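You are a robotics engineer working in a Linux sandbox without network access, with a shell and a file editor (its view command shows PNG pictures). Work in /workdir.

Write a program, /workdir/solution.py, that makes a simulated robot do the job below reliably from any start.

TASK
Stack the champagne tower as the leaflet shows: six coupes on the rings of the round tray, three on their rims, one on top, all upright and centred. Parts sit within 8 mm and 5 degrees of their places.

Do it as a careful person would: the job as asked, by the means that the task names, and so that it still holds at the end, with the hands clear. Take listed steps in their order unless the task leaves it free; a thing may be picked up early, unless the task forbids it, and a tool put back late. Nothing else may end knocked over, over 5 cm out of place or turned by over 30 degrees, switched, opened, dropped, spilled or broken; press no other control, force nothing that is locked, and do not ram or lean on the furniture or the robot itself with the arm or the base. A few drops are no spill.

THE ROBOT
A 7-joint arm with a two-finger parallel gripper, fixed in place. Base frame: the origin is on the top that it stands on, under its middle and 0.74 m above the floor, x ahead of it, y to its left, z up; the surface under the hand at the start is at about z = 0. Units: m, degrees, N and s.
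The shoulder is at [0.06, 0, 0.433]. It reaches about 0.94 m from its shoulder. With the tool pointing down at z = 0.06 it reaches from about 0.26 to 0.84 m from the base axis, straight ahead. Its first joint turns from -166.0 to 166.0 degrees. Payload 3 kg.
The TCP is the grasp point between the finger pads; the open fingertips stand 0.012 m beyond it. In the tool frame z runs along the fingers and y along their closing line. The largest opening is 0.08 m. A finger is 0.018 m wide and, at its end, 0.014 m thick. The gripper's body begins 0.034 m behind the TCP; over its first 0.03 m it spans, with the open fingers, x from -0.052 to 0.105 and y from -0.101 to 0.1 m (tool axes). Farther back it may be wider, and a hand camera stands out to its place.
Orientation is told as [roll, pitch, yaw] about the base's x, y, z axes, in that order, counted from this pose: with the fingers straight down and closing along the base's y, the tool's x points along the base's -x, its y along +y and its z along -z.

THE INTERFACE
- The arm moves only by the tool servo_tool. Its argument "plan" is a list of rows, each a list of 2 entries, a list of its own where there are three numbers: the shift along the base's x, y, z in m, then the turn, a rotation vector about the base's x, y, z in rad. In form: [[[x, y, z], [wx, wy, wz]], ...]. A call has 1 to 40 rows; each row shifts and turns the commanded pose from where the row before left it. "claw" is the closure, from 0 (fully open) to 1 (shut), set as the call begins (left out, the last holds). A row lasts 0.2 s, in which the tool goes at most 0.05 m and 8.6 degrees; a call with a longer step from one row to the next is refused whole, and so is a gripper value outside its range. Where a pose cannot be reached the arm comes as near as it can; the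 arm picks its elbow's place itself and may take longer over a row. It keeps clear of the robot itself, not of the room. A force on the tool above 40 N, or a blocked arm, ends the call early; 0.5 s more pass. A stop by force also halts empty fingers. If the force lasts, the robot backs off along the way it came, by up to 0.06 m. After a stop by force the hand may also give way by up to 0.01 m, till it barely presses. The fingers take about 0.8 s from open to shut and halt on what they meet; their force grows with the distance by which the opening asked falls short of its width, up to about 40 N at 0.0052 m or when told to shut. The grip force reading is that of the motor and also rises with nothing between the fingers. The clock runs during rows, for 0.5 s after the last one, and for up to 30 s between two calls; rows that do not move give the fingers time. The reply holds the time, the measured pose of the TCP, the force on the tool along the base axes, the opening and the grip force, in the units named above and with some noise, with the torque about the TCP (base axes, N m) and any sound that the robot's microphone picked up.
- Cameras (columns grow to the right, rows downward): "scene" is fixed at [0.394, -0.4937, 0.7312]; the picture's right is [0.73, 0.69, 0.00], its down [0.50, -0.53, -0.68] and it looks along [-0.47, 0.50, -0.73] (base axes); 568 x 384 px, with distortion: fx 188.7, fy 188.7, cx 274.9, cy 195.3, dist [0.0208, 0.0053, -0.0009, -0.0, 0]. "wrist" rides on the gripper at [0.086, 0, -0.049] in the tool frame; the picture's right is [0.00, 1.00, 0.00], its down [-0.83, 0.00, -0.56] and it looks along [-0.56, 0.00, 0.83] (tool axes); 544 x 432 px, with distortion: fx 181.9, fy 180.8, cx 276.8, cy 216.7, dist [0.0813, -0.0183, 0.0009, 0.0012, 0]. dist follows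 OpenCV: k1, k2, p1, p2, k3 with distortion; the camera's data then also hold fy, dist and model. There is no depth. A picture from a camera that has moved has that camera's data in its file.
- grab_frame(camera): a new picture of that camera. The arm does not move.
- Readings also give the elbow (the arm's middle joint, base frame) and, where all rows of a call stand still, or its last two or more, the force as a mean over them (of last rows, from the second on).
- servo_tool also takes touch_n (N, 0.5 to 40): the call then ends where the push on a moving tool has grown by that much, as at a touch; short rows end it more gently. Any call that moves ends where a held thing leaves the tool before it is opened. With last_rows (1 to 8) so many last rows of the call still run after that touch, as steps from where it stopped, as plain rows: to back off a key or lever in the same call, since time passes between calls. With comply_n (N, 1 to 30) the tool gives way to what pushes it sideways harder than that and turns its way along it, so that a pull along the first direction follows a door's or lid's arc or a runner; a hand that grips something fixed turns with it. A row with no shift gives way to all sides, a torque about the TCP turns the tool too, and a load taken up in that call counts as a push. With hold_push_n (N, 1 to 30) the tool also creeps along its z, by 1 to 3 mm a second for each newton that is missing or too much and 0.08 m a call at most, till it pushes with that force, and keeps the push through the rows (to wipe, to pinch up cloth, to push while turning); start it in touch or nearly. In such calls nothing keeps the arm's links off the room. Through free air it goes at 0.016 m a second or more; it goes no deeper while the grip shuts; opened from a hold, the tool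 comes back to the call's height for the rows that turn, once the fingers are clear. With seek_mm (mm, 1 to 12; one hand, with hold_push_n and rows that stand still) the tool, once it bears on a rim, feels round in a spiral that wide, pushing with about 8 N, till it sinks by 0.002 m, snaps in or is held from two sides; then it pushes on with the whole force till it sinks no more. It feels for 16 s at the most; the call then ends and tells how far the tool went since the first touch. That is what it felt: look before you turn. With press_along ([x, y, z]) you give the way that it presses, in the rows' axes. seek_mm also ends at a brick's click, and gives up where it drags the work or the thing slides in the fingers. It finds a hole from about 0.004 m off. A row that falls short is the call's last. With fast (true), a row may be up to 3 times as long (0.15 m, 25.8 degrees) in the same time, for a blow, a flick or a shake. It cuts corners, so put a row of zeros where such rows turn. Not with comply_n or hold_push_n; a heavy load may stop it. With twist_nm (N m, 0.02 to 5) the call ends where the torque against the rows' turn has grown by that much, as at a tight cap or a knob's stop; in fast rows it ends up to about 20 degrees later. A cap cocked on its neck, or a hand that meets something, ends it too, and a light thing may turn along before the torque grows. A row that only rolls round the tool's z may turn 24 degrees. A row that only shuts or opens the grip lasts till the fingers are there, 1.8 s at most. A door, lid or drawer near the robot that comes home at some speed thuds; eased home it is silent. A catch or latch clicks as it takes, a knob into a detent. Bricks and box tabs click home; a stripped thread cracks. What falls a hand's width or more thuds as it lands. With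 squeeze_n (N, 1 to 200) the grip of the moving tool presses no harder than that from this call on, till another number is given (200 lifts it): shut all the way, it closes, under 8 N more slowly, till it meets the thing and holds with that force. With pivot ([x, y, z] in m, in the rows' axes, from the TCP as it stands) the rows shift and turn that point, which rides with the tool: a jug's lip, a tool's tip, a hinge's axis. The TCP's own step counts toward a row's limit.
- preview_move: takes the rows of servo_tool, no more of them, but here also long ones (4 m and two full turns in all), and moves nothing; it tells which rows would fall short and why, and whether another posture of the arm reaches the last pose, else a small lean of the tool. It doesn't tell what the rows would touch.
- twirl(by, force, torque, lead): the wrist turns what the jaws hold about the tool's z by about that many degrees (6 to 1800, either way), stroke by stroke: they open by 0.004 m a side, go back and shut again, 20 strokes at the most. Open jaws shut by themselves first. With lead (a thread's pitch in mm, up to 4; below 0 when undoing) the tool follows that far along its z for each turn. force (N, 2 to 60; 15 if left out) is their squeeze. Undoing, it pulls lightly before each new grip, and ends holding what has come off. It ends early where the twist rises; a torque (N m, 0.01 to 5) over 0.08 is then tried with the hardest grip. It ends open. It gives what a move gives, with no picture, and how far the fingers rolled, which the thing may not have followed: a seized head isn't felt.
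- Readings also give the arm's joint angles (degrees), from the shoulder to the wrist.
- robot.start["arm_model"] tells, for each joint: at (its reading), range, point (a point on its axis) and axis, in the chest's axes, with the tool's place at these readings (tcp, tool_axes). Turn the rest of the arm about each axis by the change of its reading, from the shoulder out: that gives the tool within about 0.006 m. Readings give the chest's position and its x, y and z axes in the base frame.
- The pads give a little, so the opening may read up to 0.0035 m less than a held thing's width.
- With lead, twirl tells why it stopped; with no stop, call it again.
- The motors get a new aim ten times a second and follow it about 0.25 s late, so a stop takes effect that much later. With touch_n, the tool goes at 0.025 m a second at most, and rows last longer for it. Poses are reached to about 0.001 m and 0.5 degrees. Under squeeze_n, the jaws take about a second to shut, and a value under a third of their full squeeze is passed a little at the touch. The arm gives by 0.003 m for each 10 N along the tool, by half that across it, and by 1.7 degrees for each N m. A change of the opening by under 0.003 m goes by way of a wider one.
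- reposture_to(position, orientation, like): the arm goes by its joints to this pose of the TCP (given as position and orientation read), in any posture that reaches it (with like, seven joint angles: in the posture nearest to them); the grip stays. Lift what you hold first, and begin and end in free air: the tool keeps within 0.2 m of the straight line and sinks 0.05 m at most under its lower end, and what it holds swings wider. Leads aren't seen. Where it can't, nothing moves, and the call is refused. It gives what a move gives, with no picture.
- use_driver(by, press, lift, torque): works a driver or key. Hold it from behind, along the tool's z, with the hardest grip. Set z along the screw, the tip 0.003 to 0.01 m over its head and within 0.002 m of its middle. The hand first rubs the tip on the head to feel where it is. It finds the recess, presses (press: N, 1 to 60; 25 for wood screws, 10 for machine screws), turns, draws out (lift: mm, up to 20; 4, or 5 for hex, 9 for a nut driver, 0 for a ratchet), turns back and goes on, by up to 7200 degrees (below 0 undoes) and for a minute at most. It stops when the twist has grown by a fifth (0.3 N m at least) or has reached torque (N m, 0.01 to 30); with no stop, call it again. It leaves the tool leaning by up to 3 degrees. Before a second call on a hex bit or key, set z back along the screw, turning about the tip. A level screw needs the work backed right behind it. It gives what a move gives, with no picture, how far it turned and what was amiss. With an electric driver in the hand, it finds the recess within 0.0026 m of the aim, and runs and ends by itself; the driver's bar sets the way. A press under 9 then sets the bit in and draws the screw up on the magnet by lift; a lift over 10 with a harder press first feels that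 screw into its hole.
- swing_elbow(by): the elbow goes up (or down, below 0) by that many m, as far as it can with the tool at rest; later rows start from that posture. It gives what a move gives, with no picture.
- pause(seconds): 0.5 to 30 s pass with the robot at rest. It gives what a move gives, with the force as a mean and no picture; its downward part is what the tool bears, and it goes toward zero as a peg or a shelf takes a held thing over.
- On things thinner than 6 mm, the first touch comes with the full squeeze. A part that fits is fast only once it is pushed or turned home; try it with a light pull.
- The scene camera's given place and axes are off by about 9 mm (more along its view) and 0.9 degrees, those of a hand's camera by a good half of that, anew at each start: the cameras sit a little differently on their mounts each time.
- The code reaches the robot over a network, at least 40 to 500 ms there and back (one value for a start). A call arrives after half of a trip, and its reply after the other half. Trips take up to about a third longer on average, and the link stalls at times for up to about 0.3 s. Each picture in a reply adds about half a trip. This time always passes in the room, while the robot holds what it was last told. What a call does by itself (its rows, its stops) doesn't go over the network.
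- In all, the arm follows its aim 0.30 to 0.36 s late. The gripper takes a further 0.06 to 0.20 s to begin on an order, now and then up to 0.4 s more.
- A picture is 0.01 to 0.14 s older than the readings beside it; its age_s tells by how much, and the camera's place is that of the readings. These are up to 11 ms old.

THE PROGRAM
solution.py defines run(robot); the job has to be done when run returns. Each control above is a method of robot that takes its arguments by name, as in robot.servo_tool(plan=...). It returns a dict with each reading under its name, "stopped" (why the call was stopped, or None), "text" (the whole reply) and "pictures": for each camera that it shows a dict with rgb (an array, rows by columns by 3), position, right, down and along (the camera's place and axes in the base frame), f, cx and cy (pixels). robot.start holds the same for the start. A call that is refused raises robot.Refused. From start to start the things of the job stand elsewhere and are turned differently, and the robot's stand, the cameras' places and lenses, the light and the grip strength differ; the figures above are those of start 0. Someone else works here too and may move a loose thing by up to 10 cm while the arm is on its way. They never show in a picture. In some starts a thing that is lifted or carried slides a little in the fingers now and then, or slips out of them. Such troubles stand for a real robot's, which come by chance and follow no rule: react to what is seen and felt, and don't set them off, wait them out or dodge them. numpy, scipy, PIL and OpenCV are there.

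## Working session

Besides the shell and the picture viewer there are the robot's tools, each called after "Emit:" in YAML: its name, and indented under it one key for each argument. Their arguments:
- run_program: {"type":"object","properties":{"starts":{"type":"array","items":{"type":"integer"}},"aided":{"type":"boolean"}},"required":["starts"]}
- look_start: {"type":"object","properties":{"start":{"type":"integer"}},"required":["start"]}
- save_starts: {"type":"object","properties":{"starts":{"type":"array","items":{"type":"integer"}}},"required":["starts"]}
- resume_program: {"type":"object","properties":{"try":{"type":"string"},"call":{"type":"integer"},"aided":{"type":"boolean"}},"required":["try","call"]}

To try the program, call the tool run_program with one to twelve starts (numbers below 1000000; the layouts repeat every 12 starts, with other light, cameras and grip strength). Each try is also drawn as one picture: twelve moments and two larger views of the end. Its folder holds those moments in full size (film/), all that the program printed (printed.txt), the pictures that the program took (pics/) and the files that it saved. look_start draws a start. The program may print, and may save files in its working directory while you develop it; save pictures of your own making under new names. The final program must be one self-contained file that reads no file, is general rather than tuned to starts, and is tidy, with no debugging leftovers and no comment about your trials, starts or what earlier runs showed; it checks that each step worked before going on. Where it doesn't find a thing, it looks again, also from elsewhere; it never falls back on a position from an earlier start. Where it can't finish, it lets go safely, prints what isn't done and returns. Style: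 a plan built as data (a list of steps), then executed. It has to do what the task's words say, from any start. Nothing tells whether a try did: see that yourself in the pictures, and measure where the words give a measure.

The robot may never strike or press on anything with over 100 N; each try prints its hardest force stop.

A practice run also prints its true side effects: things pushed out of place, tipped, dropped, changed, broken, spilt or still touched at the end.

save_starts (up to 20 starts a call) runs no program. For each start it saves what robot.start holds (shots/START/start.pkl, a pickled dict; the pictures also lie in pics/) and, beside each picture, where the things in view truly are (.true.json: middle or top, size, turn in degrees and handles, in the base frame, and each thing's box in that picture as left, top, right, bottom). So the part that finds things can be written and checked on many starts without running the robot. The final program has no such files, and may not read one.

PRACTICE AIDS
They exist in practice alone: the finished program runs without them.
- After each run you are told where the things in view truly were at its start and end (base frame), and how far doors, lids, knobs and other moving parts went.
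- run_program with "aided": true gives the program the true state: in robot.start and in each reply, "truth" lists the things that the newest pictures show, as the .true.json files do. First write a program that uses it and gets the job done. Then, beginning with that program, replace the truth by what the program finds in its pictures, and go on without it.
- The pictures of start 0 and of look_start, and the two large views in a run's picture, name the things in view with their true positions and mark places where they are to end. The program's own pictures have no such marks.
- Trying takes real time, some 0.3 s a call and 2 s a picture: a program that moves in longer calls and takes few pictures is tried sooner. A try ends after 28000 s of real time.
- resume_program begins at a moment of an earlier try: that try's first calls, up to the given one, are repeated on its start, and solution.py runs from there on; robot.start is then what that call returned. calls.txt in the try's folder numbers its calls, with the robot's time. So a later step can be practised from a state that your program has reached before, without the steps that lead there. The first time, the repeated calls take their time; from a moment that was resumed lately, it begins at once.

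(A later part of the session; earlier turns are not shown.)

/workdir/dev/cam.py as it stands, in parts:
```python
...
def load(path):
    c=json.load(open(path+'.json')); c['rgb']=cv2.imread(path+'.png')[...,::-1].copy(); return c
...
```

```bash
cd /workdir; cat dev/p2.py dev/p2b.py
```

```text
# ---------------------------------------------------------------------------------------- seeing

Ring = namedtuple("Ring", "paint centre axis radius")
CONTRAST = {"gold": 0.10, "light": 0.25}     # what a painted line surely has over its ground


class View:
    """A picture with its camera, as maps of goldenness and of lightness."""

    def __init__(self, picture):
        rgb = np.asarray(picture["rgb"], np.float32) + 12
        self.maps = {"gold": np.log(rgb[..., :2].mean(axis=2) / rgb[..., 2]),
                     "light": np.log(rgb.mean(axis=2))}
        axes = np.stack([picture["right"], picture["down"], picture["along"]], axis=1)
        self.axes = Rotation.from_matrix(axes).as_matrix()
        self.position = np.array(picture["position"], float)
        self.focal = np.array([picture["f"], picture.get("fy", picture["f"])])
        self.middle = np.array([picture["cx"], picture["cy"]])
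        self.dist = [float(k) for k in picture.get("dist", np.zeros(5))]

    def mounted(self, error):
        """The same view with the camera shifted (mm) and turned (degrees) in its own axes."""
        view = copy.copy(self)
        view.position = self.position + self.axes @ error[:3] / 1000
        view.axes = self.axes @ turn(np.radians(error[3:]))
        return view

    def project(self, points):
        """Pixels of points; what lies behind or far beside the lens lands outside the picture."""
        local = (points - self.position) @ self.axes
        depth = np.maximum(local[..., 2], np.hypot(local[..., 0], local[..., 1]) / 2 + 1e-6)
        x, y = local[..., 0] / depth, local[..., 1] / depth
        k1, k2, p1, p2, k3 = self.dist
        r2 = x * x + y * y
        gain = 1 + r2 * (k1 + r2 * (k2 + r2 * k3))
        bent = np.stack([x * gain + 2 * p1 * x * y + p2 * (r2 + 2 * x * x),
                         y * gain + 2 * p2 * x * y + p1 * (r2 + 2 * y * y)], axis=-1)
        return np.where(local[..., 2:] > 0, bent * self.focal + self.middle, -100.0)

    def sample(self, paint, pixels):
        """A map's values at a table of pixels, NaN outside the picture."""
        return cv2.remap(self.maps[paint], pixels.astype(np.float32), None, cv2.INTER_LINEAR,
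                         borderMode=cv2.BORDER_CONSTANT, borderValue=np.nan)

    def pixel_size(self, point):
        """How many metres a pixel spans at this point."""
        return np.linalg.norm(point - self.position) / self.focal[0]


class Grid:
    """A square of points seen from above."""

    def __init__(self, centre, half, step):
        self.step = step
        ticks = np.arange(-half, half, step)
        self.flat = np.stack(np.meshgrid(centre[0] + ticks, centre[1] + ticks, [0.0],
                                         indexing="ij"), axis=-1)[:, :, 0]

    def at(self, height):
        return self.flat + height * UP

    def shifted(self, values, offset):
        """For each point, the value that lies this far from it."""
        shift = np.float32([[1, 0, -offset[1] / self.step], [0, 1, -offset[0] / self.step]])
        return cv2.warpAffine(values, shift, values.shape[::-1])

    def ring_votes(self, view, paint, height, radius, side):
        """For each point, the share of a level ring round it that shows as a painted line."""
        level = view.sample(paint, view.project(self.at(height)))
        votes = np.zeros_like(level)
        ways = heading(np.arange(0.0, 360.0, 15.0))
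        for way in ways:
            ground = np.maximum(self.shifted(level, -side * way), self.shifted(level, side * way))
            line = np.nan_to_num(np.clip((level - ground) / CONTRAST[paint], 0, 1))
            votes += self.shifted(line, radius * way)
        return votes / len(ways)

    def peaks(self, votes, least, spacing):
        """The points with the most votes, best first."""
        votes, found = votes.copy(), []
        while votes.max() >= least:
            found.append(self.flat[np.unravel_index(votes.argmax(), votes.shape)])
            votes[apart(self.flat, found[-1]) < spacing] = 0
        return found


def ring_points(ring, count=60):
    across = unit(np.cross(ring.axis, [1.0, 0.01, 0.02]))
    plane = np.stack([across, np.cross(ring.axis, across)])
    return ring.centre + ring.radius * heading(np.arange(count) * 360.0 / count)[:, :2] @ plane


def trace(view, ring, reach):
    """Looks across a ring, up to reach (mm) off, for the rising and falling edge of its line.

    Gives the pixels found, the normals that turn a pixel offset into mm, and which ones count.
    """
    points = ring_points(ring)
    pixels = view.project(points)
    along = np.roll(pixels, -1, axis=0) - np.roll(pixels, 1, axis=0) + 1e-9
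    normal = unit(along[:, ::-1] * [1, -1])
    slopes = [((view.project(points + nudge) - pixels) * normal).sum(axis=1)
              for nudge in np.eye(3) / 1000]
    scale = np.clip(np.linalg.norm(slopes, axis=0), 0.6, 8.0)[:, None]
    fine, margin = 4, 28
    half = int(reach * fine)
    offsets = np.arange(-half - margin, half + margin + 1) / fine
    profile = view.sample(ring.paint, pixels[:, None] + offsets[:, None] * (scale * normal)[:, None])
    inside = np.isfinite(profile).all(axis=1)
    rise = 2.5 * fine * ndimage.gaussian_filter1d(np.nan_to_num(profile), 0.6 * fine, order=1)
    centres = np.arange(margin, margin + 2 * half + 1)
    strength = np.max([np.maximum(rise[:, centres - k], 0) * np.maximum(-rise[:, centres + k], 0)
                       for k in range(4, 14)], axis=0) ** 0.5
    best = (strength * (1 - 0.4 * (offsets[centres] / reach) ** 2)).argmax(axis=1)
    clear = strength[np.arange(len(best)), best] > 0.6 * CONTRAST[ring.paint]
    return pixels + offsets[centres[best], None] * scale * normal, normal / scale, inside & clear


def fit_rings(model, guess, leeway, reaches):
    """Adjusts the numbers in guess till the (view, ring) pairs of model lie on their lines.

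    Gives the numbers, and for each pair the share of the ring that agrees with them.
    """
    guess = np.array(guess, float)
    steps = np.zeros(len(guess))

    def misses(steps, traces):
        return [((view.project(ring_points(ring)) - found) * normal).sum(axis=1)[clear]
                for (view, ring), (found, normal, clear) in zip(model(guess + steps * leeway), traces)]

    for reach in reaches:
        traces = [trace(view, ring, reach) for view, ring in model(guess + steps * leeway)]
        steps = least_squares(lambda s: np.concatenate(misses(s, traces) + [s]), steps,
                              loss="cauchy", f_scale=reach / 5, max_nfev=12).x
    shares = [np.sum(np.abs(miss) < 1.2) / len(clear)
              for miss, (_, _, clear) in zip(misses(steps, traces), traces)]
    return guess + steps * leeway, np.array(shares)


def tray_rings(tray):
    return [Ring("light", place, UP, RING_RADIUS) for place in tower_places(tray)[0]]


def coupe_rings(foot, axis=UP):
    return [Ring("gold", foot + height * axis, axis, radius) for height, radius in (RIM_BAND, FOOT_BAND)]


def spot_tray(view, centre, half):
    """Searches one view for the pattern of six rings. Gives the tray and how well it shows."""
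    grid = Grid(centre, half, 0.003)
    side = np.clip(2.2 * view.pixel_size(np.append(centre[:2], 0.0)), 0.006, 0.011)
    votes = grid.ring_votes(view, "light", TRAY_FLOOR, RING_RADIUS, side)
    votes = np.maximum(cv2.dilate(votes, np.ones((3, 3))) - cv2.blur(votes, (11, 11)), 0)
    best = (None, 0.0)
    for angle in np.arange(0.0, 120.0, 3.0):
        total = np.mean([grid.shifted(votes, place) for place in tower_places([0, 0, angle])[0]], axis=0)
        if total.max() > best[1]:
            x, y, _ = grid.flat[np.unravel_index(total.argmax(), total.shape)]
            best = (np.array([x, y, angle]), total.max())
    return best


def calibrate(views, tray):
    """Finds the tray and the error of the hand camera's mount from views of the tray's rings."""
    def model(numbers):
        rings = tray_rings(numbers[:3])
        return [(view, ring) for view in (v.mounted(numbers[3:]) for v in views) for ring in rings]

    leeway = np.array([0.02, 0.02, 5, 6, 6, 6, 1, 1, 1])
    numbers, shares = fit_rings(model, np.append(tray, np.zeros(6)), leeway, (9, 6, 3, 2))
    return numbers[:3], numbers[3:], shares.reshape(len(views), -1).mean(axis=1)


def measure_coupe(views, foot, reaches=(5, 3, 2)):
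    """Refines the place of an upright coupe. Gives it, and the shares of rim and foot per view."""
    def model(xy):
        return [(view, ring) for view in views for ring in coupe_rings(np.append(xy, foot[2]))]

    xy, shares = fit_rings(model, foot[:2], 0.01, reaches)
    return np.append(xy, foot[2]), shares.reshape(-1, 2)


def coupe_votes(views, grid, height):
    """For each point, how well an upright coupe shows there in its two best views."""
    votes = [0.65 * grid.ring_votes(view, "gold", height + RIM_BAND[0], RIM_BAND[1], 0.006)
             + 0.35 * grid.ring_votes(view, "gold", height + FOOT_BAND[0], FOOT_BAND[1], 0.006)
             for view in views]
    return np.sort(votes, axis=0)[-2:].mean(axis=0)


def measure_tilted(view, foot, axis, closing):
    """Finds a coupe that may have slid down, or swung about the closing line, from how it hung."""
    def attempt(drop, swing):
        start = turn(np.radians(swing) * closing) @ axis
        across = unit(np.cross(closing, start))
        rim = foot + COUPE_HEIGHT * axis - drop * UP

        def coupe(numbers):
            tilted = unit(start + numbers[3] * across + numbers[4] * closing)
            return rim + numbers[:3] - COUPE_HEIGHT * tilted, tilted

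        numbers, shares = fit_rings(lambda n: [(view, ring) for ring in coupe_rings(*coupe(n))],
                                    np.zeros(5), np.array([0.01, 0.01, 0.01, 0.15, 0.15]), (6, 4, 2, 2))
        return (*coupe(numbers), shares)

    found = [attempt(0.0, 0.0)]
    if found[0][2].sum() < 1.3:
        found += [attempt(drop, swing) for drop in (0.0, 0.007, 0.014) for swing in (-16, -8, 0, 8, 16)]
    return max(found, key=lambda result: result[2].sum())


def spot_leaflet(views, tray):
    """Searches round the tray for a leaning sheet on which the views show the same print.

    Gives the middle of its lower edge and the level direction into it, or None.
    """
    step = 0.012
    gaps = np.arange(0.15, 0.36, 0.008)
    sides = np.arange(-0.36, 0.36, step)
    rises = np.arange(0.05, 1.0, 0.045)
    soft = [copy.copy(view) for view in views]
    for view in soft:
        view.maps = {"light": cv2.GaussianBlur(view.maps["light"], (0, 0), 2.0)}

    def best_at(angle):
        into, along = heading(angle), heading(angle + 90.0)
        edges = np.append(tray[:2], 0.0) + gaps[:, None, None] * into + sides[:, None] * along
        face = edges[:, :, None] + rises[:, None] * (LEAFLET_SETBACK * into + LEAFLET_HEIGHT * UP)
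        prints = []
        for view in soft:
            level = view.sample("light", view.project(face.reshape(-1, len(rises), 3)))
            level = np.nan_to_num(level - cv2.blur(np.nan_to_num(level), (5, 5)))
            prints.append(np.tanh(level / 0.1).reshape(face.shape[:3]))
        alike = (np.sum(prints, axis=0) ** 2 - np.sum(np.square(prints), axis=0)).mean(axis=2)
        alike = ndimage.uniform_filter1d(alike, int(LEAFLET_WIDTH / step), mode="constant")
        index = np.unravel_index(alike.argmax(), alike.shape)
        return alike[index], angle, edges[index]

    coarse = sorted((best_at(angle) for angle in np.arange(0.0, 360.0, 5.0)), key=lambda b: b[0])
    score, angle, edge = max((best_at(coarse[-1][1] + change) for change in np.arange(-4.0, 5.0)),
                             key=lambda b: b[0])
    return (edge, heading(angle)) if score > 2 * coarse[len(coarse) // 2][0] else None
```

```bash
cd /workdir; cat dev/p3.py dev/p4.py
```

```text
# -------------------------------------------------------------------------------------- planning

Pose = namedtuple("Pose", "position axes")
Held = namedtuple("Held", "foot axis")          # a coupe in the tool's frame
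Grip = namedtuple("Grip", "side lean")          # which finger is outside; the lean along the wall
Transfer = namedtuple("Transfer", "coupe grip pick_bearing set_bearing")

GRIPS = [Grip(side, lean) for side in (1, -1) for lean in (0.0, 12.0, 22.0, 32.0)]
BEARINGS = np.arange(0.0, 360.0, 7.5)
HOVER = 0.045                       # the hand looks at a coupe from this far over its grip
OVER_RIMS = 0.022                   # a carried foot passes this far over what is under it


def hand_outline():
    """Points on the fingers, the body, the camera and the wrist, in the tool's frame."""
    def block(xs, ys, zs):
        return np.stack(np.meshgrid(xs, ys, zs), axis=-1).reshape(-1, 3)

    across = np.linspace(-0.1, 0.1, 9)
    wrist = 0.055 * heading(np.arange(0.0, 360.0, 45.0))
    return np.vstack([block([-0.009, 0.009], [-0.026, -0.011, 0.011, 0.026], [0.012]),
                      block([-0.011, 0.011], [-0.034, 0.034], [-0.015]),
                      block([-0.03, 0.03], across, [-0.034, -0.1]),
                      block([-0.052], across, [-0.045]),
                      block([0.067, 0.105], [-0.022, 0.022], [-0.034, -0.07]),
                      *(wrist - depth * UP for depth in (0.14, 0.2, 0.27))])


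HAND = hand_outline()


def raised(pose, height):
    return Pose(pose.position + height * UP, pose.axes)


def pinch_pose(foot, grip, direction):
    """The tool's pose that pinches an upright coupe's wall at this bearing from its middle."""
    out = heading(direction)
    cos, sin = np.cos(np.radians(WALL_SLANT)), np.sin(np.radians(WALL_SLANT))
    down_wall = -cos * UP - sin * out
    closing = grip.side * (cos * out - sin * UP)
    lean = np.radians(grip.lean)
    fingers = np.cos(lean) * down_wall + np.sin(lean) * np.cross(closing, down_wall)
    depth = 0.0165 - 0.012 * np.cos(lean) - 0.009 * np.sin(lean)
    position = foot + COUPE_HEIGHT * UP + WALL_RADIUS * out + depth * down_wall
    return Pose(position, np.stack([np.cross(closing, fingers), closing, fingers], axis=-1))


def held_in(pose, foot, axis=UP):
    return Held((foot - pose.position) @ pose.axes, axis @ pose.axes)


def hanging(pose, held):
    """The foot and the axis of a held coupe, in the base frame."""
    return pose.position + pose.axes @ held.foot, pose.axes @ held.axis


def setting_pose(foot, held, axes):
    """The tool's pose, as near to these axes as can be, that stands the held coupe on foot."""
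    axes = Rotation.align_vectors([UP], [axes @ held.axis])[0].as_matrix() @ axes
    return Pose(foot - axes @ held.foot, axes)


def to_polar(pose):
    """Distance from the base, bearing, height, roll, pitch, and the yaw against the bearing."""
    offset = pose.position - SHOULDER
    roll, pitch, yaw = Rotation.from_matrix(pose.axes @ FINGERS_DOWN).as_euler("xyz", degrees=True).T
    twist = wrap(yaw - bearing(offset) - 45.0) + 45.0
    return np.stack([apart(offset, 0), bearing(offset), pose.position[..., 2], roll, pitch, twist], axis=-1)


def from_polar(polar):
    distance, angle, height, roll, pitch, twist = np.asarray(polar, float).T
    position = SHOULDER * [1, 1, 0] + distance[..., None] * heading(angle) + height[..., None] * UP
    angles = np.stack([roll, pitch, twist + angle], axis=-1)
    return Pose(position, Rotation.from_euler("xyz", angles, degrees=True).as_matrix() @ FINGERS_DOWN)


def beyond(value, limit, scale):
    """A cost that grows from 0 at the limit to 1 one scale past it."""
    return np.maximum((value - limit) / scale, 0.0) ** 2


def strain(poses):
    """The cost of poses that bring the arm's joints near their ends."""
    fingers = poses.axes[..., 2]
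    flange = poses.position - HAND_LENGTH * fingers - SHOULDER
    out = unit(flange * [1, 1, 0])
    offset = unit(out - (out * fingers).sum(axis=-1, keepdims=True) * fingers)
    wrist = flange - WRIST_OFFSET * offset
    ahead = (wrist * out).sum(axis=-1)
    span = np.hypot(np.maximum(ahead, 0), wrist[..., 2])
    at_wrist = np.arccos(np.clip((span**2 + FOREARM**2 - UPPER_ARM**2) / (2 * span * FOREARM), -1, 1))
    bend = np.degrees(np.arctan2(ahead, -wrist[..., 2]) - at_wrist
                      - np.arcsin((fingers * out).sum(axis=-1))) + 12.0
    twist = to_polar(poses)[..., 5]
    return (beyond(span, 0.245, -0.02) + beyond(span, 0.67, 0.025) + beyond(bend, 0.0, -15.0)
            + beyond(twist, -85.0, -15.0) + beyond(twist, 175.0, 15.0) + (twist / 180.0) ** 2)


class Table:
    """What is known to stand round the robot."""

    def __init__(self, tray, loose, leaflet):
        self.tray, self.loose, self.leaflet = tray, loose, leaflet
        self.stacked = {}           # (tier, index) -> foot
        ways = heading(np.arange(0.0, 360.0, 15.0))
        extents = [ways @ foot + COUPE_RADIUS for foot in loose]
        extents.append(ways[:, :2] @ tray[:2] + TRAY_RADIUS)
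        self.work_area = (ways, np.max(extents, axis=0))

    def place(self, slot):
        """Where a coupe is to stand; a hair outside the mark, as the rims all but touch."""
        tier, index = slot
        mark = tower_places(self.tray)[tier][index]
        return mark + (0.015, 0.03, 0.0)[tier] * np.append(mark[:2] - self.tray[:2], 0.0)

    def coupes(self, but=None):
        return [foot for foot in self.loose + list(self.stacked.values())
                if but is None or np.linalg.norm(foot - but) > 0.02]

    def clearance(self, points, coupes):
        """How far points lie from the coupes, the tray, the leaflet and the robot's stand."""
        height = points[..., 2]
        gaps = [np.maximum(apart(points, foot) - COUPE_RADIUS, height - foot[2] - COUPE_HEIGHT)
                for foot in coupes]
        gaps.append(np.maximum(apart(points[..., :2], self.tray[:2]) - TRAY_RADIUS, height - TRAY_EDGE))
        gaps.append(np.maximum(PLATE[0] - points, points - PLATE[1]).max(axis=-1))
        gaps.append(apart(points, SHOULDER) - COLUMN_RADIUS)
        if self.leaflet is not None:
            edge, into = self.leaflet
            depth = (points - edge) @ into
            beside = np.abs((points - edge) @ np.cross(UP, into)) - LEAFLET_WIDTH / 2
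            before = 0.9 * (height * LEAFLET_SETBACK / LEAFLET_HEIGHT - depth)
            gaps.append(np.max([beside, before, height - LEAFLET_HEIGHT], axis=0) - 0.012)
            gaps.append(LEAFLET_DEPTH - depth)
        return np.min(gaps, axis=0)

    def crowding(self, poses, coupes, held=None):
        """The cost of poses in which the hand or its coupe comes near things or strays outside."""
        outline = HAND
        if held is not None:
            bands = [Ring(None, held.foot + height * held.axis, held.axis, radius) for height, radius in
                     ((0.0, 0.032), (0.065, 0.037), (COUPE_HEIGHT, COUPE_RADIUS))]
            outline = np.vstack([HAND] + [ring_points(band, 10) for band in bands])
        points = poses.position[:, None] + np.einsum("nij,kj->nki", poses.axes, outline)
        ways, extents = self.work_area
        outside = (points @ ways.T - extents).max(axis=-1) - np.maximum(points[..., 2] - 0.15, 0)
        gap = self.clearance(points, coupes).min(axis=1)
        return (beyond(gap, 0.014, -0.005) + beyond(gap, 0.04, -0.04)
                + beyond(outside.max(axis=1), 0.04, 0.025))

    def grip_costs(self, foot, grip, lift):
        """The cost of each bearing for pinching a coupe here, and for rising from there."""
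        poses = pinch_pose(foot, grip, BEARINGS)
        return (self.crowding(poses, self.coupes(but=foot))
                + np.maximum(strain(poses), strain(raised(poses, lift))))

    def transfers(self, slot, sources):
        """Ways to fill a slot with one of these coupes, the easiest first."""
        place = self.place(slot)
        lift = COUPE_HEIGHT + OVER_RIMS
        options = []
        for grip in GRIPS:
            setting = self.grip_costs(place, grip, lift if slot[0] < 2 else HOVER)
            for foot in sources:
                picking = self.grip_costs(foot, grip, lift)
                habit = (grip.lean / 25.0) ** 2 + 3.0 * apart(foot, np.append(self.tray[:2], 0.0))
                options += [(picking[i] + setting[j] + habit, Transfer(foot, grip, BEARINGS[i], BEARINGS[j]))
                            for i in np.argsort(picking)[:2] for j in np.argsort(setting)[:3]]
        return sorted(options, key=lambda option: option[0])

    def route(self, start, end, held=None, but=None):
        """Poses that lead up from start, round the base and down to end, as low as is clear."""
        first, last = to_polar(start), to_polar(end)
        shares = np.linspace(0.0, 1.0, 25)
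        lowest = max(first[2], last[2])
        levels = [lowest] + [level for level in (0.205, 0.25, 0.297, 0.34, 0.39) if level > lowest]
        options = []
        for level in levels:
            for bulge in (0.0, 0.05, -0.05):
                polar = first + shares[:, None] * (last - first)
                polar[:, 0] += bulge * np.sin(np.pi * shares)
                polar[:, 2] = level
                poses = from_polar(polar)
                effort = strain(poses)
                cost = self.crowding(poses, self.coupes(but), held).max() + effort.max() - effort[[0, -1]].max()
                options.append((cost + 20.0 * level + 6.0 * abs(bulge), polar))
        polar = min(options, key=lambda option: option[0])[1]
        return [from_polar(row) for row in polar[::3]] + [end]


def lookout(target, twist=0.0, pitch=22.0):
    """A pose high over the table from which the hand camera looks down on target."""
    offset = np.append(target[:2], 0.0) - SHOULDER
    return from_polar([np.clip(apart(offset, 0) + 0.05, 0.33, 0.68), bearing(offset), 0.38, 0.0, pitch, twist])


def survey_poses(tray):
    """Lookouts over and round the tray, turned differently so that the camera's mount shows."""
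    centre = np.append(tray[:2], 0.0)
    out = unit((centre - SHOULDER) * [1, 1, 0])
    left = np.cross(UP, out)
    spots = [(0.0, 0.25, -35, 25), (0.15, 0.08, 55, 15), (0.15, -0.15, -55, 15),
             (0.0, -0.25, 35, 25), (-0.2, 0.0, 0, 25), (0.0, 0.0, 0, 22)]
    return [lookout(centre + ahead * out + aside * left, twist, pitch) for ahead, aside, twist, pitch in spots]


# ---------------------------------------------------------------------------------------- moving

class Setback(Exception):
    """A step did not turn out as it should; the job may go on after a new look."""


def change(start, end):
    return end.position - start.position, Rotation.from_matrix(end.axes @ start.axes.T).as_rotvec()


def rows_between(start, end, step):
    shift, twist = change(start, end)
    count = int(np.ceil(max(np.linalg.norm(shift) / step, np.degrees(np.linalg.norm(twist)) / 7.0, 1e-6)))
    return [[(shift / count).tolist(), (twist / count).tolist()]] * count


class Arm:
    """The robot's controls, in terms of poses."""

    STILL = [[0.0, 0.0, 0.0], [0.0, 0.0, 0.0]]

    def __init__(self, robot):
        self.robot, self.reading = robot, robot.start
        self.aim = self.pose

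    @property
    def pose(self):
        axes = Rotation.from_euler("xyz", self.reading["orientation"], degrees=True).as_matrix()
        return Pose(np.array(self.reading["position"], float), axes @ FINGERS_DOWN)

    @property
    def gripping(self):
        return 0.0012 < self.reading["width"] < 0.010

    def reaches(self, poses):
        rows = [[part.tolist() for part in change(a, b)] for a, b in zip([self.aim] + poses, poses)]
        try:
            return "would fall short" not in self.robot.preview_move(plan=rows)["text"]
        except self.robot.Refused:
            return False

    def try_move(self, poses, step=0.04, **options):
        """Goes through the poses. Gives why the arm stopped on the way, or None."""
        rows = [row for a, b in zip([self.aim] + poses, poses) for row in rows_between(a, b, step)]
        rows.append(self.STILL)
        for first in range(0, len(rows), 40):
            self.reading = self.robot.servo_tool(plan=rows[first:first + 40], **options)
            if self.reading["stopped"]:
                self.aim = self.pose
                return self.reading["stopped"]
        shift, twist = change(self.pose, poses[-1])
        if np.linalg.norm(shift) > 0.009 or np.degrees(np.linalg.norm(twist)) > 3.0:
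            self.aim = self.pose
            return "the arm fell short"
        self.aim = poses[-1]
        return None

    def move(self, poses, step=0.04, **options):
        reason = self.try_move(poses, step, **options)
        if reason:
            raise Setback(reason)

    def trim(self, pose, within=0.0008):
        """Takes out the small error that a move leaves."""
        for _ in range(3):
            self.aim = self.pose
            if np.linalg.norm(pose.position - self.aim.position) < within:
                break
            self.move([pose], 0.004)
        self.aim = self.pose

    def jaws(self, closure):
        self.reading = self.robot.servo_tool(plan=[self.STILL] * 6, claw=closure)

    def view(self, camera="wrist"):
        return View(self.robot.grab_frame(camera=camera)["pictures"][camera])
```

```bash
cd /workdir; cat dev/p5.py dev/devtail.py; cat runs/008_start2/log.txt | cut -c1-260 | head -120
```

```text
# --------------------------------------------------------------------------------------- the job

class Job:
    """The steps of the job, and what is known between them."""

    def __init__(self, robot):
        self.robot, self.arm = robot, Arm(robot)
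        self.mount = np.zeros(6)
        self.table = None
        self.slot = self.transfer = self.held = None

    def view(self):
        return self.arm.view().mounted(self.mount)

    def look_from(self, poses):
        views = []
        for pose in poses:
            first, last = to_polar(self.arm.aim), to_polar(pose)
            first[2] = last[2]
            way = [from_polar(row) for row in np.linspace(first, last, 7)]
            self.arm.move(way, claw=0.0)
            views.append(self.arm.view())
        return views

    def survey(self):
        tray, score = spot_tray(self.arm.view("scene"), np.array([0.3, 0.0]), 0.75)
        views = self.look_from(survey_poses(tray))
        tray, score = spot_tray(views[-1], tray, 0.2)
        tray, self.mount, shares = calibrate(views, tray)
        views = [view.mounted(self.mount) for view in views]
        grid = Grid(tray, 0.6, 0.002)
        measured = [measure_coupe(views, foot) for foot in grid.peaks(coupe_votes(views, grid, 0.0), 0.3, 0.05)]
        loose = [foot for foot, shares in measured if np.sort(shares @ [0.65, 0.35])[-2:].mean() > 0.45]
        self.table = Table(tray, loose, spot_leaflet(views, tray))
        note("survey", tray, self.mount, shares, len(loose))

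    def choose(self):
        table, arm = self.table, self.arm
        arm.jaws(AJAR)
        for n, (cost, transfer) in enumerate(table.transfers(self.slot, table.loose)[:40]):
            pick = pinch_pose(transfer.coupe, transfer.grip, transfer.pick_bearing)
            put = pinch_pose(table.place(self.slot), transfer.grip, transfer.set_bearing)
            way = table.route(arm.aim, raised(pick, HOVER))
            carry = table.route(raised(pick, 0.03), raised(put, OVER_RIMS), held_in(pick, transfer.coupe), transfer.coupe)
            if arm.reaches(way + [pick] + carry + [put, raised(put, HOVER)]):
                self.transfer = transfer
                note("choose", self.slot, n, cost, transfer, to_polar(pick), to_polar(put), carry[0].position[2])
                return
        raise Setback("no grip is in reach")

    def pick_pose(self):
        return pinch_pose(self.transfer.coupe, self.transfer.grip, self.transfer.pick_bearing)

    def put_pose(self):
        place = self.table.place(self.slot)
        return setting_pose(place, self.held, pinch_pose(place, self.transfer.grip, self.transfer.set_bearing).axes)

    def approach(self):
        self.arm.move(self.table.route(self.arm.aim, raised(self.pick_pose(), HOVER)))

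    def sight(self):
        view = self.view()
        foot, shares = measure_coupe([view], self.transfer.coupe, (8, 4, 2))
        note("sight", foot, foot - self.transfer.coupe, shares)
        if shares[0, 0] < 0.4:
            raise Setback("the coupe is no longer where it stood")
        self.table.loose = [foot if other is self.transfer.coupe else other for other in self.table.loose]
        self.transfer = self.transfer._replace(coupe=foot)

    def pinch(self):
        pick = self.pick_pose()
        down = -unit(np.cross(pick.axes[:, 1], np.cross(UP, pick.axes[:, 1])))
        before = Pose(pick.position - 0.024 * down, pick.axes)
        self.arm.move([before], 0.012)
        self.arm.trim(before)
        self.arm.move([pick], 0.005, touch_n=3.0)
        self.arm.jaws(SHUT)
        note("pinch", self.arm.pose.position - pick.position, self.arm.reading["width"], self.arm.reading["finger_force"], self.arm.reading["ft_force"])
        if not self.arm.gripping:
            raise Setback("the fingers missed the wall")
        self.held = held_in(self.arm.pose, self.transfer.coupe)
        self.table.loose = [foot for foot in self.table.loose if foot is not self.transfer.coupe]

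    def check_hold(self):
        if not self.arm.gripping:
            raise Setback("the coupe slipped out")
        view, pose = self.view(), self.arm.pose
        foot, axis = hanging(pose, self.held)
        foot, axis, shares = measure_tilted(view, foot, axis, pose.axes[:, 1])
        old, self.held = self.held, held_in(pose, foot, axis)
        note("hold", foot + 0.045 * axis, "tilt", np.degrees(np.arccos(axis[2])), "rim in tool", self.held.foot + 0.09 * self.held.axis, self.held.axis, shares, self.arm.reading["width"])

    def lift(self):
        self.arm.move([raised(self.arm.aim, 0.03)], 0.01)
        self.check_hold()

    def carry(self):
        way = self.table.route(self.arm.aim, raised(self.put_pose(), OVER_RIMS), self.held)
        self.arm.move(way[:-1], 0.03)
        self.check_hold()

    def lower(self):
        above = raised(self.put_pose(), 0.04)
        if self.arm.aim.position[2] > above.position[2] + 0.01:
            self.arm.move([Pose(np.append(above.position[:2], self.arm.aim.position[2]), above.axes), above], 0.015)
            self.check_hold()
            self.arm.trim(raised(self.put_pose(), 0.04))
        self.arm.move([raised(self.put_pose(), 0.012)], 0.006, touch_n=3.0)
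        self.check_hold()
        self.arm.trim(raised(self.put_pose(), 0.01))

    def set_down(self):
        put = self.put_pose()
        reason = self.arm.try_move([raised(put, -0.004)], 0.001, touch_n=1.6)
        note("touch", reason and reason[:60], self.arm.pose.position - put.position, self.arm.reading["ft_force"], self.arm.reading["width"])

    def let_go(self):
        self.arm.jaws(AJAR)
        self.held = None
        pose = self.arm.aim
        up = unit(np.cross(pose.axes[:, 1], np.cross(UP, pose.axes[:, 1])))
        self.arm.move([Pose(pose.position + 0.02 * up, pose.axes), raised(pose, HOVER)], 0.01)

    def check_stand(self):
        place = self.table.place(self.slot)
        foot, shares = measure_coupe([self.view()], place)
        note("stand", place, foot - place, shares)
        self.table.stacked[self.slot] = foot

    def stack(self, tier, rank):
        self.slot = (tier, int(np.argsort(apart(tower_places(self.table.tray)[tier], SHOULDER))[rank]))
        for step in TRANSFER:
            step(self)

    def withdraw(self):
        self.look_from([lookout(self.table.tray, -30), lookout(self.table.tray, 30)])


TRANSFER = [Job.choose, Job.approach, Job.sight, Job.pinch, Job.lift, Job.carry, Job.lower,
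            Job.set_down, Job.let_go, Job.check_stand]


def run(robot):
    job = Job(robot)
    plan = [(Job.survey, ())] + [(Job.stack, (tier, rank)) for tier, count in enumerate((6, 3, 1)) for rank in range(count)] + [(Job.withdraw, ())]
    try:
        for step, arguments in plan:
            step(job, *arguments)
    except Setback as reason:
        note("SETBACK", reason, job.arm.reading["text"])
        print("setback", job.slot, reason)
        job.view(); job.arm.view("scene")


# ---- development wrapper
import re as _re
_log = None
def _fmt(x):
    if isinstance(x, np.ndarray): return np.array2string(x, precision=4 if np.abs(x).max() < 2 else 1, suppress_small=True, max_line_width=300, separator=" ").replace("\n", "")
    if isinstance(x, (float, np.floating)): return "%.4g" % x
    if isinstance(x, (tuple, list)): return "(" + " ".join(map(_fmt, x)) + ")"
    return str(x)
def note(*a):
    print("#%d" % _Proxy.calls, _re.sub(" +", " ", " ".join(map(_fmt, a))), file=_log, flush=True)
class _Proxy:
    calls = 0
    def __init__(s, r): s.r = r; s.start = r.start; s.Refused = r.Refused; s.last = r.start
    def __getattr__(s, name):
        def call(**k):
            _Proxy.calls += 1
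            out = getattr(s.r, name)(**k)
            if "position" in out: s.last = out
            extra = [l for l in out["text"].split("\n") if l.split(":")[0] not in ("clock", "position", "orientation", "ft_force", "ft_torque", "width", "finger_force", "joint angles", "elbow", "chest position", "chest axes", "mean force", "taken", "every row is in reach") and not l.startswith("joints allow") and not (k.get("touch_n") and "changed by as much" in l)]
            if extra: note("  TEXT", name, " | ".join(extra)[:260], s.last["position"], s.last["width"], s.last["joint angles"])
            if name == "grab_frame":
                note("  PIC", k["camera"], "t", s.last["clock"], s.last["position"], s.last["orientation"], s.last["width"], "q", [int(q) for q in s.last["joint angles"]])
                T = [t for t in out.get("truth", []) if "coupe" in t["name"]]
                if T:
                    t = min(T, key=lambda t: np.linalg.norm(np.array(t["centre"]) + [0, 0, 0.06] - s.last["position"]))
                    note("  TRUE", t["centre"], t["tilt"], t["foot_top_z"])
            return out
        return call
_run = run
def run(robot):
    global _log
    _log = open("log.txt", "w"); _Proxy.calls = 0
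    _run(_Proxy(robot))
    _log.close()
#1  PIC scene t 0 (0.3841 -0.4022 0.3053) (0 0 0) 0.0804 q (-48 4 -2 132 0 42 -51)
#1  TRUE (0.235 -0.43 0.045) 0 (0 0.09)
#3  PIC wrist t 4.2 (0.6612 -0.0743 0.3807) (-0.1 25 -42.1) 0.0804 q (-22 26 14 87 7 87 31)
#3  TRUE (0.698 -0.154 0.045) 0 (0 0.09)
#5  PIC wrist t 7.8 (0.6666 -0.3033 0.3794) (0.1 14.9 28.3) 0.0804 q (-33 32 13 79 -18 79 -44)
#5  TRUE (0.683 -0.315 0.045) 0 (0 0.09)
#7  PIC wrist t 13.8 (0.5256 -0.4944 0.3811) (0 14.8 -101.8) 0.0804 q (-46 31 -4 79 14 78 47)
#7  TRUE (0.691 -0.42 0.045) 0 (0 0.09)
#9  PIC wrist t 17.7 (0.3591 -0.5261 0.3814) (0.1 24.9 -25.3) 0.0804 q (-54 26 -2 87 -11 88 -28)
#9  TRUE (0.235 -0.43 0.045) 0 (0 0.09)
#11  PIC wrist t 21.5 (0.3493 -0.1924 0.3797) (-0.2 25.1 -33.6) 0.0804 q (-43 -15 9 140 1 79 -2)
#11  TRUE (0.231 -0.194 0.045) 0 (0 0.09)
#13  PIC wrist t 23.9 (0.5163 -0.3031 0.3796) (0 22.1 -33.9) 0.0804 q (-41 16 9 102 -2 83 1)
#13  TRUE (0.683 -0.315 0.045) 0 (0 0.09)
#13 survey [ 0.5 -0.3 94.7] [ 5.8 3.8 -1.9 -0. 0. -0.1] [1. 0.975 1. 1. 1. 1. ] 9
#15 choose (0 0) 0 0.754 ([ 0.6833 -0.3147 0. ] (-1 0) 195 240) [ 0.7 -29. 0.1 10. 0. -46. ] [ 0.4 -32.6 0.1 10. 0. 2.6] 0.1156
#17  PIC wrist t 35.4 (0.6444 -0.3249 0.1321) (9.9 0.1 -75) 0.0225 q (-35 44 6 103 6 26 37)
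#17  TRUE (0.683 -0.315 0.045) 0 (0 0.09)
#17 sight [ 0.6843 -0.3153 0. ] [ 0.001 -0.0006 0. ] [[1. 0.65]]
#22 pinch [ 0.0009 0.0005 -0.0009] 0.0043 41 (0.5 0.5 -0.5)
#24  PIC wrist t 44.6 (0.6477 -0.3244 0.1151) (9.9 0.1 -75) 0.0043 q (-36 46 7 101 5 25 38)
#24  TRUE (0.683 -0.315 0.075) 0 (0.03 0.121)
#24 hold [ 0.6845 -0.3157 0.0756] tilt 0.4262 rim in tool [-0.0013 0.0384 0.0011] [-0.0044 0.1761 -0.9844] [0.8333 0.9333] 0.0043
#26  PIC wrist t 47.5 (0.4349 -0.2398 0.1146) (10.4 -0.5 -29.9) 0.0043 q (-61 27 23 144 -2 11 -8)
#26  TRUE (0.454 -0.208 0.075) 1 (0.03 0.121)
#26 hold [ 0.4557 -0.2071 0.0751] tilt 0.1726 rim in tool [-0.0017 0.039 0.0016] [-0.006 0.1792 -0.9838] [0.9 0.9167] 0.0043
#28  PIC wrist t 49.2 (0.4341 -0.2399 0.1001) (10.4 -0.5 -29.9) 0.0043 q (-60 30 21 143 -3 9 -8)
#28  TRUE (0.453 -0.208 0.061) 1 (0.015 0.106)
#28 hold [ 0.4549 -0.2073 0.0607] tilt 0.203 rim in tool [-0.0017 0.0389 0.0014] [-0.006 0.1783 -0.984 ] [0.9 0.9167] 0.0043
#32 touch stopped in row 10: the force on the tool changed by as much [ 0.0004 -0.0005 0.0012] (0.2 -0.7 0.4) 0.0043
#35  PIC wrist t 59.4 (0.4343 -0.2412 0.1339) (10.5 -0.3 -29.8) 0.0226 q (-64 24 26 145 0 14 -9)
#35  TRUE (0.454 -0.208 0.05) 0 (0.005 0.095)
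#35 stand [ 0.455 -0.2076 0.004 ] [ 0.001 -0.0004 0. ] [[0.8667 0.7167]]
#37 choose (0 5) 0 0.7824 ([ 0.2288 -0.3029 0. ] (-1 0) 187.5 225) [ 0.3 -67. 0.1 10. 0. -15.5] [ 0.5 -43.2 0.1 10. 0. -1.8] 0.1156
#39  PIC wrist t 64.7 (0.1901 -0.3067 0.1296) (9.9 0 -82.5) 0.0226 q (-104 17 36 165 23 -1 -11)
#39  TRUE (0.243 -0.331 0.045) 0 (0 0.09)
#39 sight [ 0.225 -0.3003 0. ] [-0.0038 0.0026 0. ] [[0.1167 0. ]]
#39 SETBACK the coupe is no longer where it stood clock: 64.7
position: [0.1901, -0.3067, 0.1296]
orientation: [9.9, 0.0, -82.5]
ft_force: [-0.1, -1.0, 0.9]
ft_torque: [-0.02, 0.01, -0.02]
width: 0.0226
finger_force: 0.0
joint angles: [-104.9, 17.7, 36.3, 165.0, 23.7, -1.8, -11.3]
elbow: [0.0643, -0.1664, 0.7149]
joints allow a turn about the tool's z of: [160.0, -270.0]
chest position: [-0.0002, -0.0001, 0.4329]
chest axes: [[1.0, 0.0, 0.0], [0.0, 1.0, 0.0], [0.0, 0.0, 1.0]]
#40  PIC wrist t 64.7 (0.1901 -0.3067 0.1296) (9.9 0 -82.5) 0.0226 q (-104 17 36 165 23 -1 -11)
#40  TRUE (0.243 -0.331 0.045) 0 (0 0.09)
#41  PIC scene t 64.7 (0.1901 -0.3067 0.1296) (9.9 0 -82.5) 0.0226 q (-104 17 36 165 23 -1 -11)
#41  TRUE (0.243 -0.331 0.045) 0 (0 0.09)
```

```bash
cd /workdir; ls runs/008_start2 runs/008_start2/pics runs/008_start2/film; python3 - <<'E'
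import json
d=json.load(open('shots/2/pics/000_scene.true.json')) if False else None
import glob
print(glob.glob('shots/2/*'), glob.glob('shots/2/pics/*'))
for f in glob.glob('shots/2/**/*.true.json',recursive=True):
    d=json.load(open(f))
    print(f)
    for t in (d if isinstance(d,list) else d.get('things',d)):
        print({k:v for k,v in t.items() if k!='box'})
    break
E
```

```text
runs/008_start2:
calls.txt
film
film.png
log.txt
pics
printed.txt
solution.py

runs/008_start2/film:
00_0s.png
01_0s.png
02_8s.png
03_14s.png
04_22s.png
05_31s.png
06_43s.png
07_49s.png
08_55s.png
09_61s.png
10_65s.png
11_65s.png

runs/008_start2/pics:
000_scene.json
000_scene.png
000_wrist.json
000_wrist.png
001_scene.json
001_scene.png
003_wrist.json
003_wrist.png
006_wrist.json
006_wrist.png
009_wrist.json
009_wrist.png
011_wrist.json
011_wrist.png
014_wrist.json
014_wrist.png
016_wrist.json
016_wrist.png
021_wrist.json
021_wrist.png
030_wrist.json
030_wrist.png
032_wrist.json
032_wrist.png
035_wrist.json
035_wrist.png
043_wrist.json
043_wrist.png
048_wrist.json
048_wrist.png
049_wrist.json
049_wrist.png
050_scene.json
050_scene.png
['shots/2/start.pkl', 'shots/2/pics'] ['shots/2/pics/000_wrist.true.json', 'shots/2/pics/000_scene.png', 'shots/2/pics/000_wrist.json', 'shots/2/pics/000_scene.json', 'shots/2/pics/000_scene.true.json', 'shots/2/pics/000_wrist.png']
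shots/2/pics/000_wrist.true.json
{'name': 'tower tray', 'centre': [0.463, -0.306, 0.008], 'size': [0.296, 0.296, 0.016], 'yaw': -175.0, 'tilt': 0, 'foot_top_z': [0.0, 0.016]}
{'name': 'champagne coupe', 'centre': [0.698, -0.154, 0.045], 'size': [0.081, 0.079, 0.09], 'yaw': 170.0, 'tilt': 0, 'foot_top_z': [0.0, 0.09]}
{'name': 'champagne coupe', 'centre': [0.683, -0.315, 0.045], 'size': [0.081, 0.079, 0.09], 'yaw': 174.0, 'tilt': 0, 'foot_top_z': [0.0, 0.09]}
{'name': 'champagne coupe', 'centre': [0.691, -0.42, 0.045], 'size': [0.081, 0.079, 0.09], 'yaw': 177.0, 'tilt': 0, 'foot_top_z': [0.0, 0.09]}
{'name': 'champagne coupe', 'centre': [0.828, -0.201, 0.045], 'size': [0.081, 0.079, 0.09], 'yaw': 161.0, 'tilt': 0, 'foot_top_z': [0.0, 0.09]}
{'name': 'champagne coupe', 'centre': [0.81, -0.325, 0.045], 'size': [0.081, 0.079, 0.09], 'yaw': -159.0, 'tilt': 0, 'foot_top_z': [0.0, 0.09]}
{'name': 'champagne coupe', 'centre': [0.231, -0.194, 0.045], 'size': [0.081, 0.079, 0.09], 'yaw': 178.0, 'tilt': 0, 'foot_top_z': [0.0, 0.09]}
{'name': 'champagne coupe', 'centre': [0.229, -0.304, 0.045], 'size': [0.081, 0.079, 0.09], 'yaw': -169.0, 'tilt': 0, 'foot_top_z': [0.0, 0.09]}
{'name': 'champagne coupe', 'centre': [0.235, -0.43, 0.045], 'size': [0.081, 0.079, 0.09], 'yaw': 180.0, 'tilt': 0, 'foot_top_z': [0.0, 0.09]}
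{'name': 'champagne coupe', 'centre': [0.109, -0.273, 0.045], 'size': [0.081, 0.079, 0.09], 'yaw': 177.0, 'tilt': 0, 'foot_top_z': [0.0, 0.09]}
{'name': 'champagne coupe', 'centre': [0.107, -0.446, 0.045], 'size': [0.081, 0.079, 0.09], 'yaw': 157.0, 'tilt': 0, 'foot_top_z': [0.0, 0.09]}
{'name': 'leaflet', 'centre': [0.46, -0.582, 0.133], 'size': [0.42, 0.193, 0.265], 'yaw': 180.0, 'tilt': 0, 'foot_top_z': [0.0, 0.265]}
```

View /workdir/runs/008_start2/film.png

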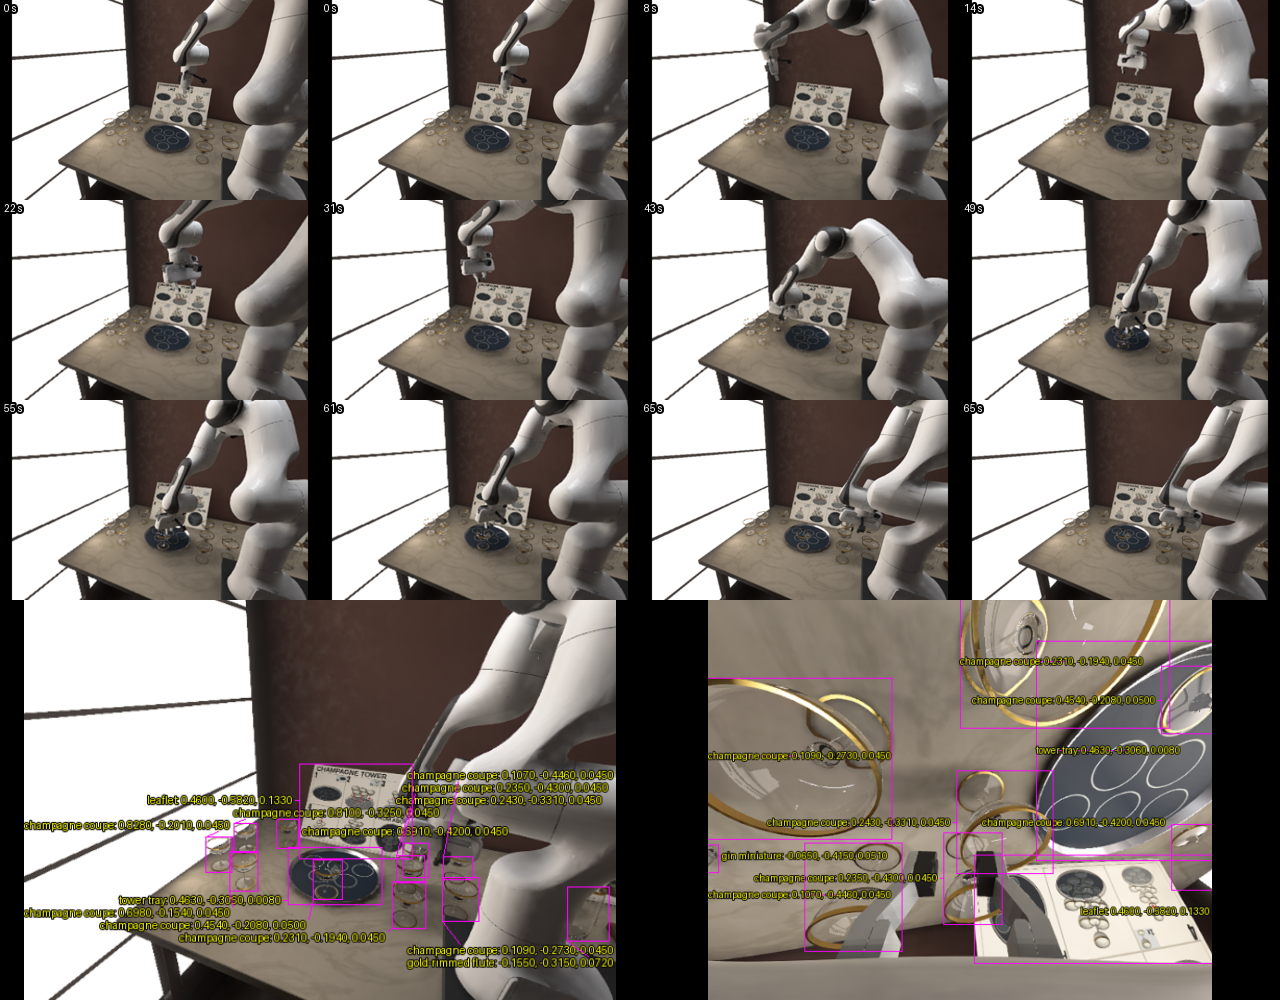

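```bash
cd /workdir; cat dev/cam.py; cat dev/t2.py; cat runs/008_start2/calls.txt | cut -c1-160 | head -30; cat runs/008_start2/pics/003_wrist.json
```

```text
import numpy as np,cv2,json,pickle
def load(path):
    c=json.load(open(path+'.json')); c['rgb']=cv2.imread(path+'.png')[...,::-1].copy(); return c
def proj(c,P):
    P=np.asarray(P,float); d=P-np.array(c['position'])
    x=d@np.array(c['right']);y=d@np.array(c['down']);z=d@np.array(c['along'])
    x=x/z;y=y/z;k1,k2,p1,p2,k3=c['dist'];r=x*x+y*y
    g=1+r*(k1+r*(k2+r*k3))
    return np.stack([c['f']*(x*g+2*p1*x*y+p2*(r+2*x*x))+c['cx'],c['fy']*(y*g+p1*(r+2*y*y)+2*p2*x*y)+c['cy']],-1)
def ortho(c,o,ex,ey,w,h,s):
    u,v=np.meshgrid((np.arange(w)-w/2)*s,(np.arange(h)-h/2)*s)
    P=np.array(o)+u[...,None]*np.array(ex)+v[...,None]*np.array(ey)
    q=proj(c,P).astype(np.float32)
    return cv2.remap(c['rgb'],q[...,0],q[...,1],cv2.INTER_CUBIC)
def ray(c,uv):
    K=np.array([[c['f'],0,c['cx']],[0,c['fy'],c['cy']],[0,0,1]])
    n=cv2.undistortPointsIter(np.array(uv,float).reshape(-1,1,2),K,np.array(c['dist'],float),None,None,(3,50,1e-9)).reshape(-1,2)
    d=n[:,:1]*np.array(c['right'])+n[:,1:]*np.array(c['down'])+np.array(c['along'])
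    return d/np.linalg.norm(d,axis=1)[:,None]
def tri(obs):
    A=0;b=0
    for c,uv in obs:
        d=ray(c,uv)[0];M=np.eye(3)-np.outer(d,d);A=A+M;b=b+M@np.array(c['position'])
    return np.linalg.solve(A,b)
from t1 import *
for s in STARTS:
    st,V,tr=loadrun(s); T=[t for t in tr if 'tray' in t['name']][0]
    tray,sc=spot_tray(View(st['pictures']['scene']),np.array([0.3,0]),0.75)
    tray2,sc2=spot_tray(V[0],tray,0.2)
    tray3,m,sh=calibrate(V,tray2)
    print(s,np.round((tray3[:2]-T['centre'][:2])*1000,1),round(sc,2),round(sc2,2),np.round(m,2),np.round(sh,2))
    V=[v.mounted(m) for v in V]; pickle.dump((V,tray3,tr),open(f'v{s}.pkl','wb'))
    t0=time.time()
    g=Grid(tray3,0.6,0.002); votes=coupe_votes(V,g,0.0); P=g.peaks(votes,0.25,0.05)[:13]; t1=time.time()
    G=np.array([t['centre'] for t in tr if 'coupe' in t['name']])
    out=[];F=[]
    for p in P:
        f,sh=measure_coupe(V,p); i=apart(G,f).argmin()
        out.append('%.2f/%.2f:%s'%(votes[apart(g.flat,p)<1e-4][0],np.sort(sh@[.65,.35])[-2:].mean(),'%.1f,%.1f'%tuple((f-G[i])[:2]*1000) if apart(G[i],f)<0.02 else 'X'))
        if apart(G[i],f)<0.02: F.append(f)
    print('   ',' '.join(out),round(t1-t0,1),round(time.time()-t1,1))
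    def model(n): return [(v,r) for v in V for f in F for r in (Ring('gold',f+n[0]*UP/1000,UP,n[1]/1000),Ring('gold',f+n[2]*UP/1000,UP,n[3]/1000))]
    print('    ',fit_rings(model,[87.8,39,2,31],5,(2,2))[0])
1 0.1 s grab_frame
2 4.2 s servo_tool
3 4.2 s grab_frame
4 7.8 s servo_tool
5 7.9 s grab_frame
6 13.8 s servo_tool
7 13.9 s grab_frame
8 17.7 s servo_tool
9 17.8 s grab_frame
10 21.5 s servo_tool
11 21.6 s grab_frame
12 23.9 s servo_tool
13 24.0 s grab_frame
14 30.9 s servo_tool
15 31.2 s preview_move
16 35.4 s servo_tool
17 35.4 s grab_frame
18 36.8 s servo_tool
19 37.9 s servo_tool
20 39.0 s servo_tool
21 40.9 s servo_tool
22 43.1 s servo_tool
23 44.6 s servo_tool
24 44.7 s grab_frame
25 47.5 s servo_tool
26 47.6 s grab_frame
27 49.2 s servo_tool
28 49.2 s grab_frame
29 50.4 s servo_tool
30 51.5 s servo_tool
{"position": [0.6188, -0.0356, 0.461], "right": [0.6695, 0.7428, -0.0014], "down": [0.7334, -0.6607, 0.1598], "along": [0.1178, -0.108, -0.9872], "f": 181.9, "cx": 276.8, "cy": 216.7, "fy": 180.8, "dist": [0.0813, -0.0183, 0.0009, 0.0012, 0], "model": "radial", "age_s": 0.025}
```

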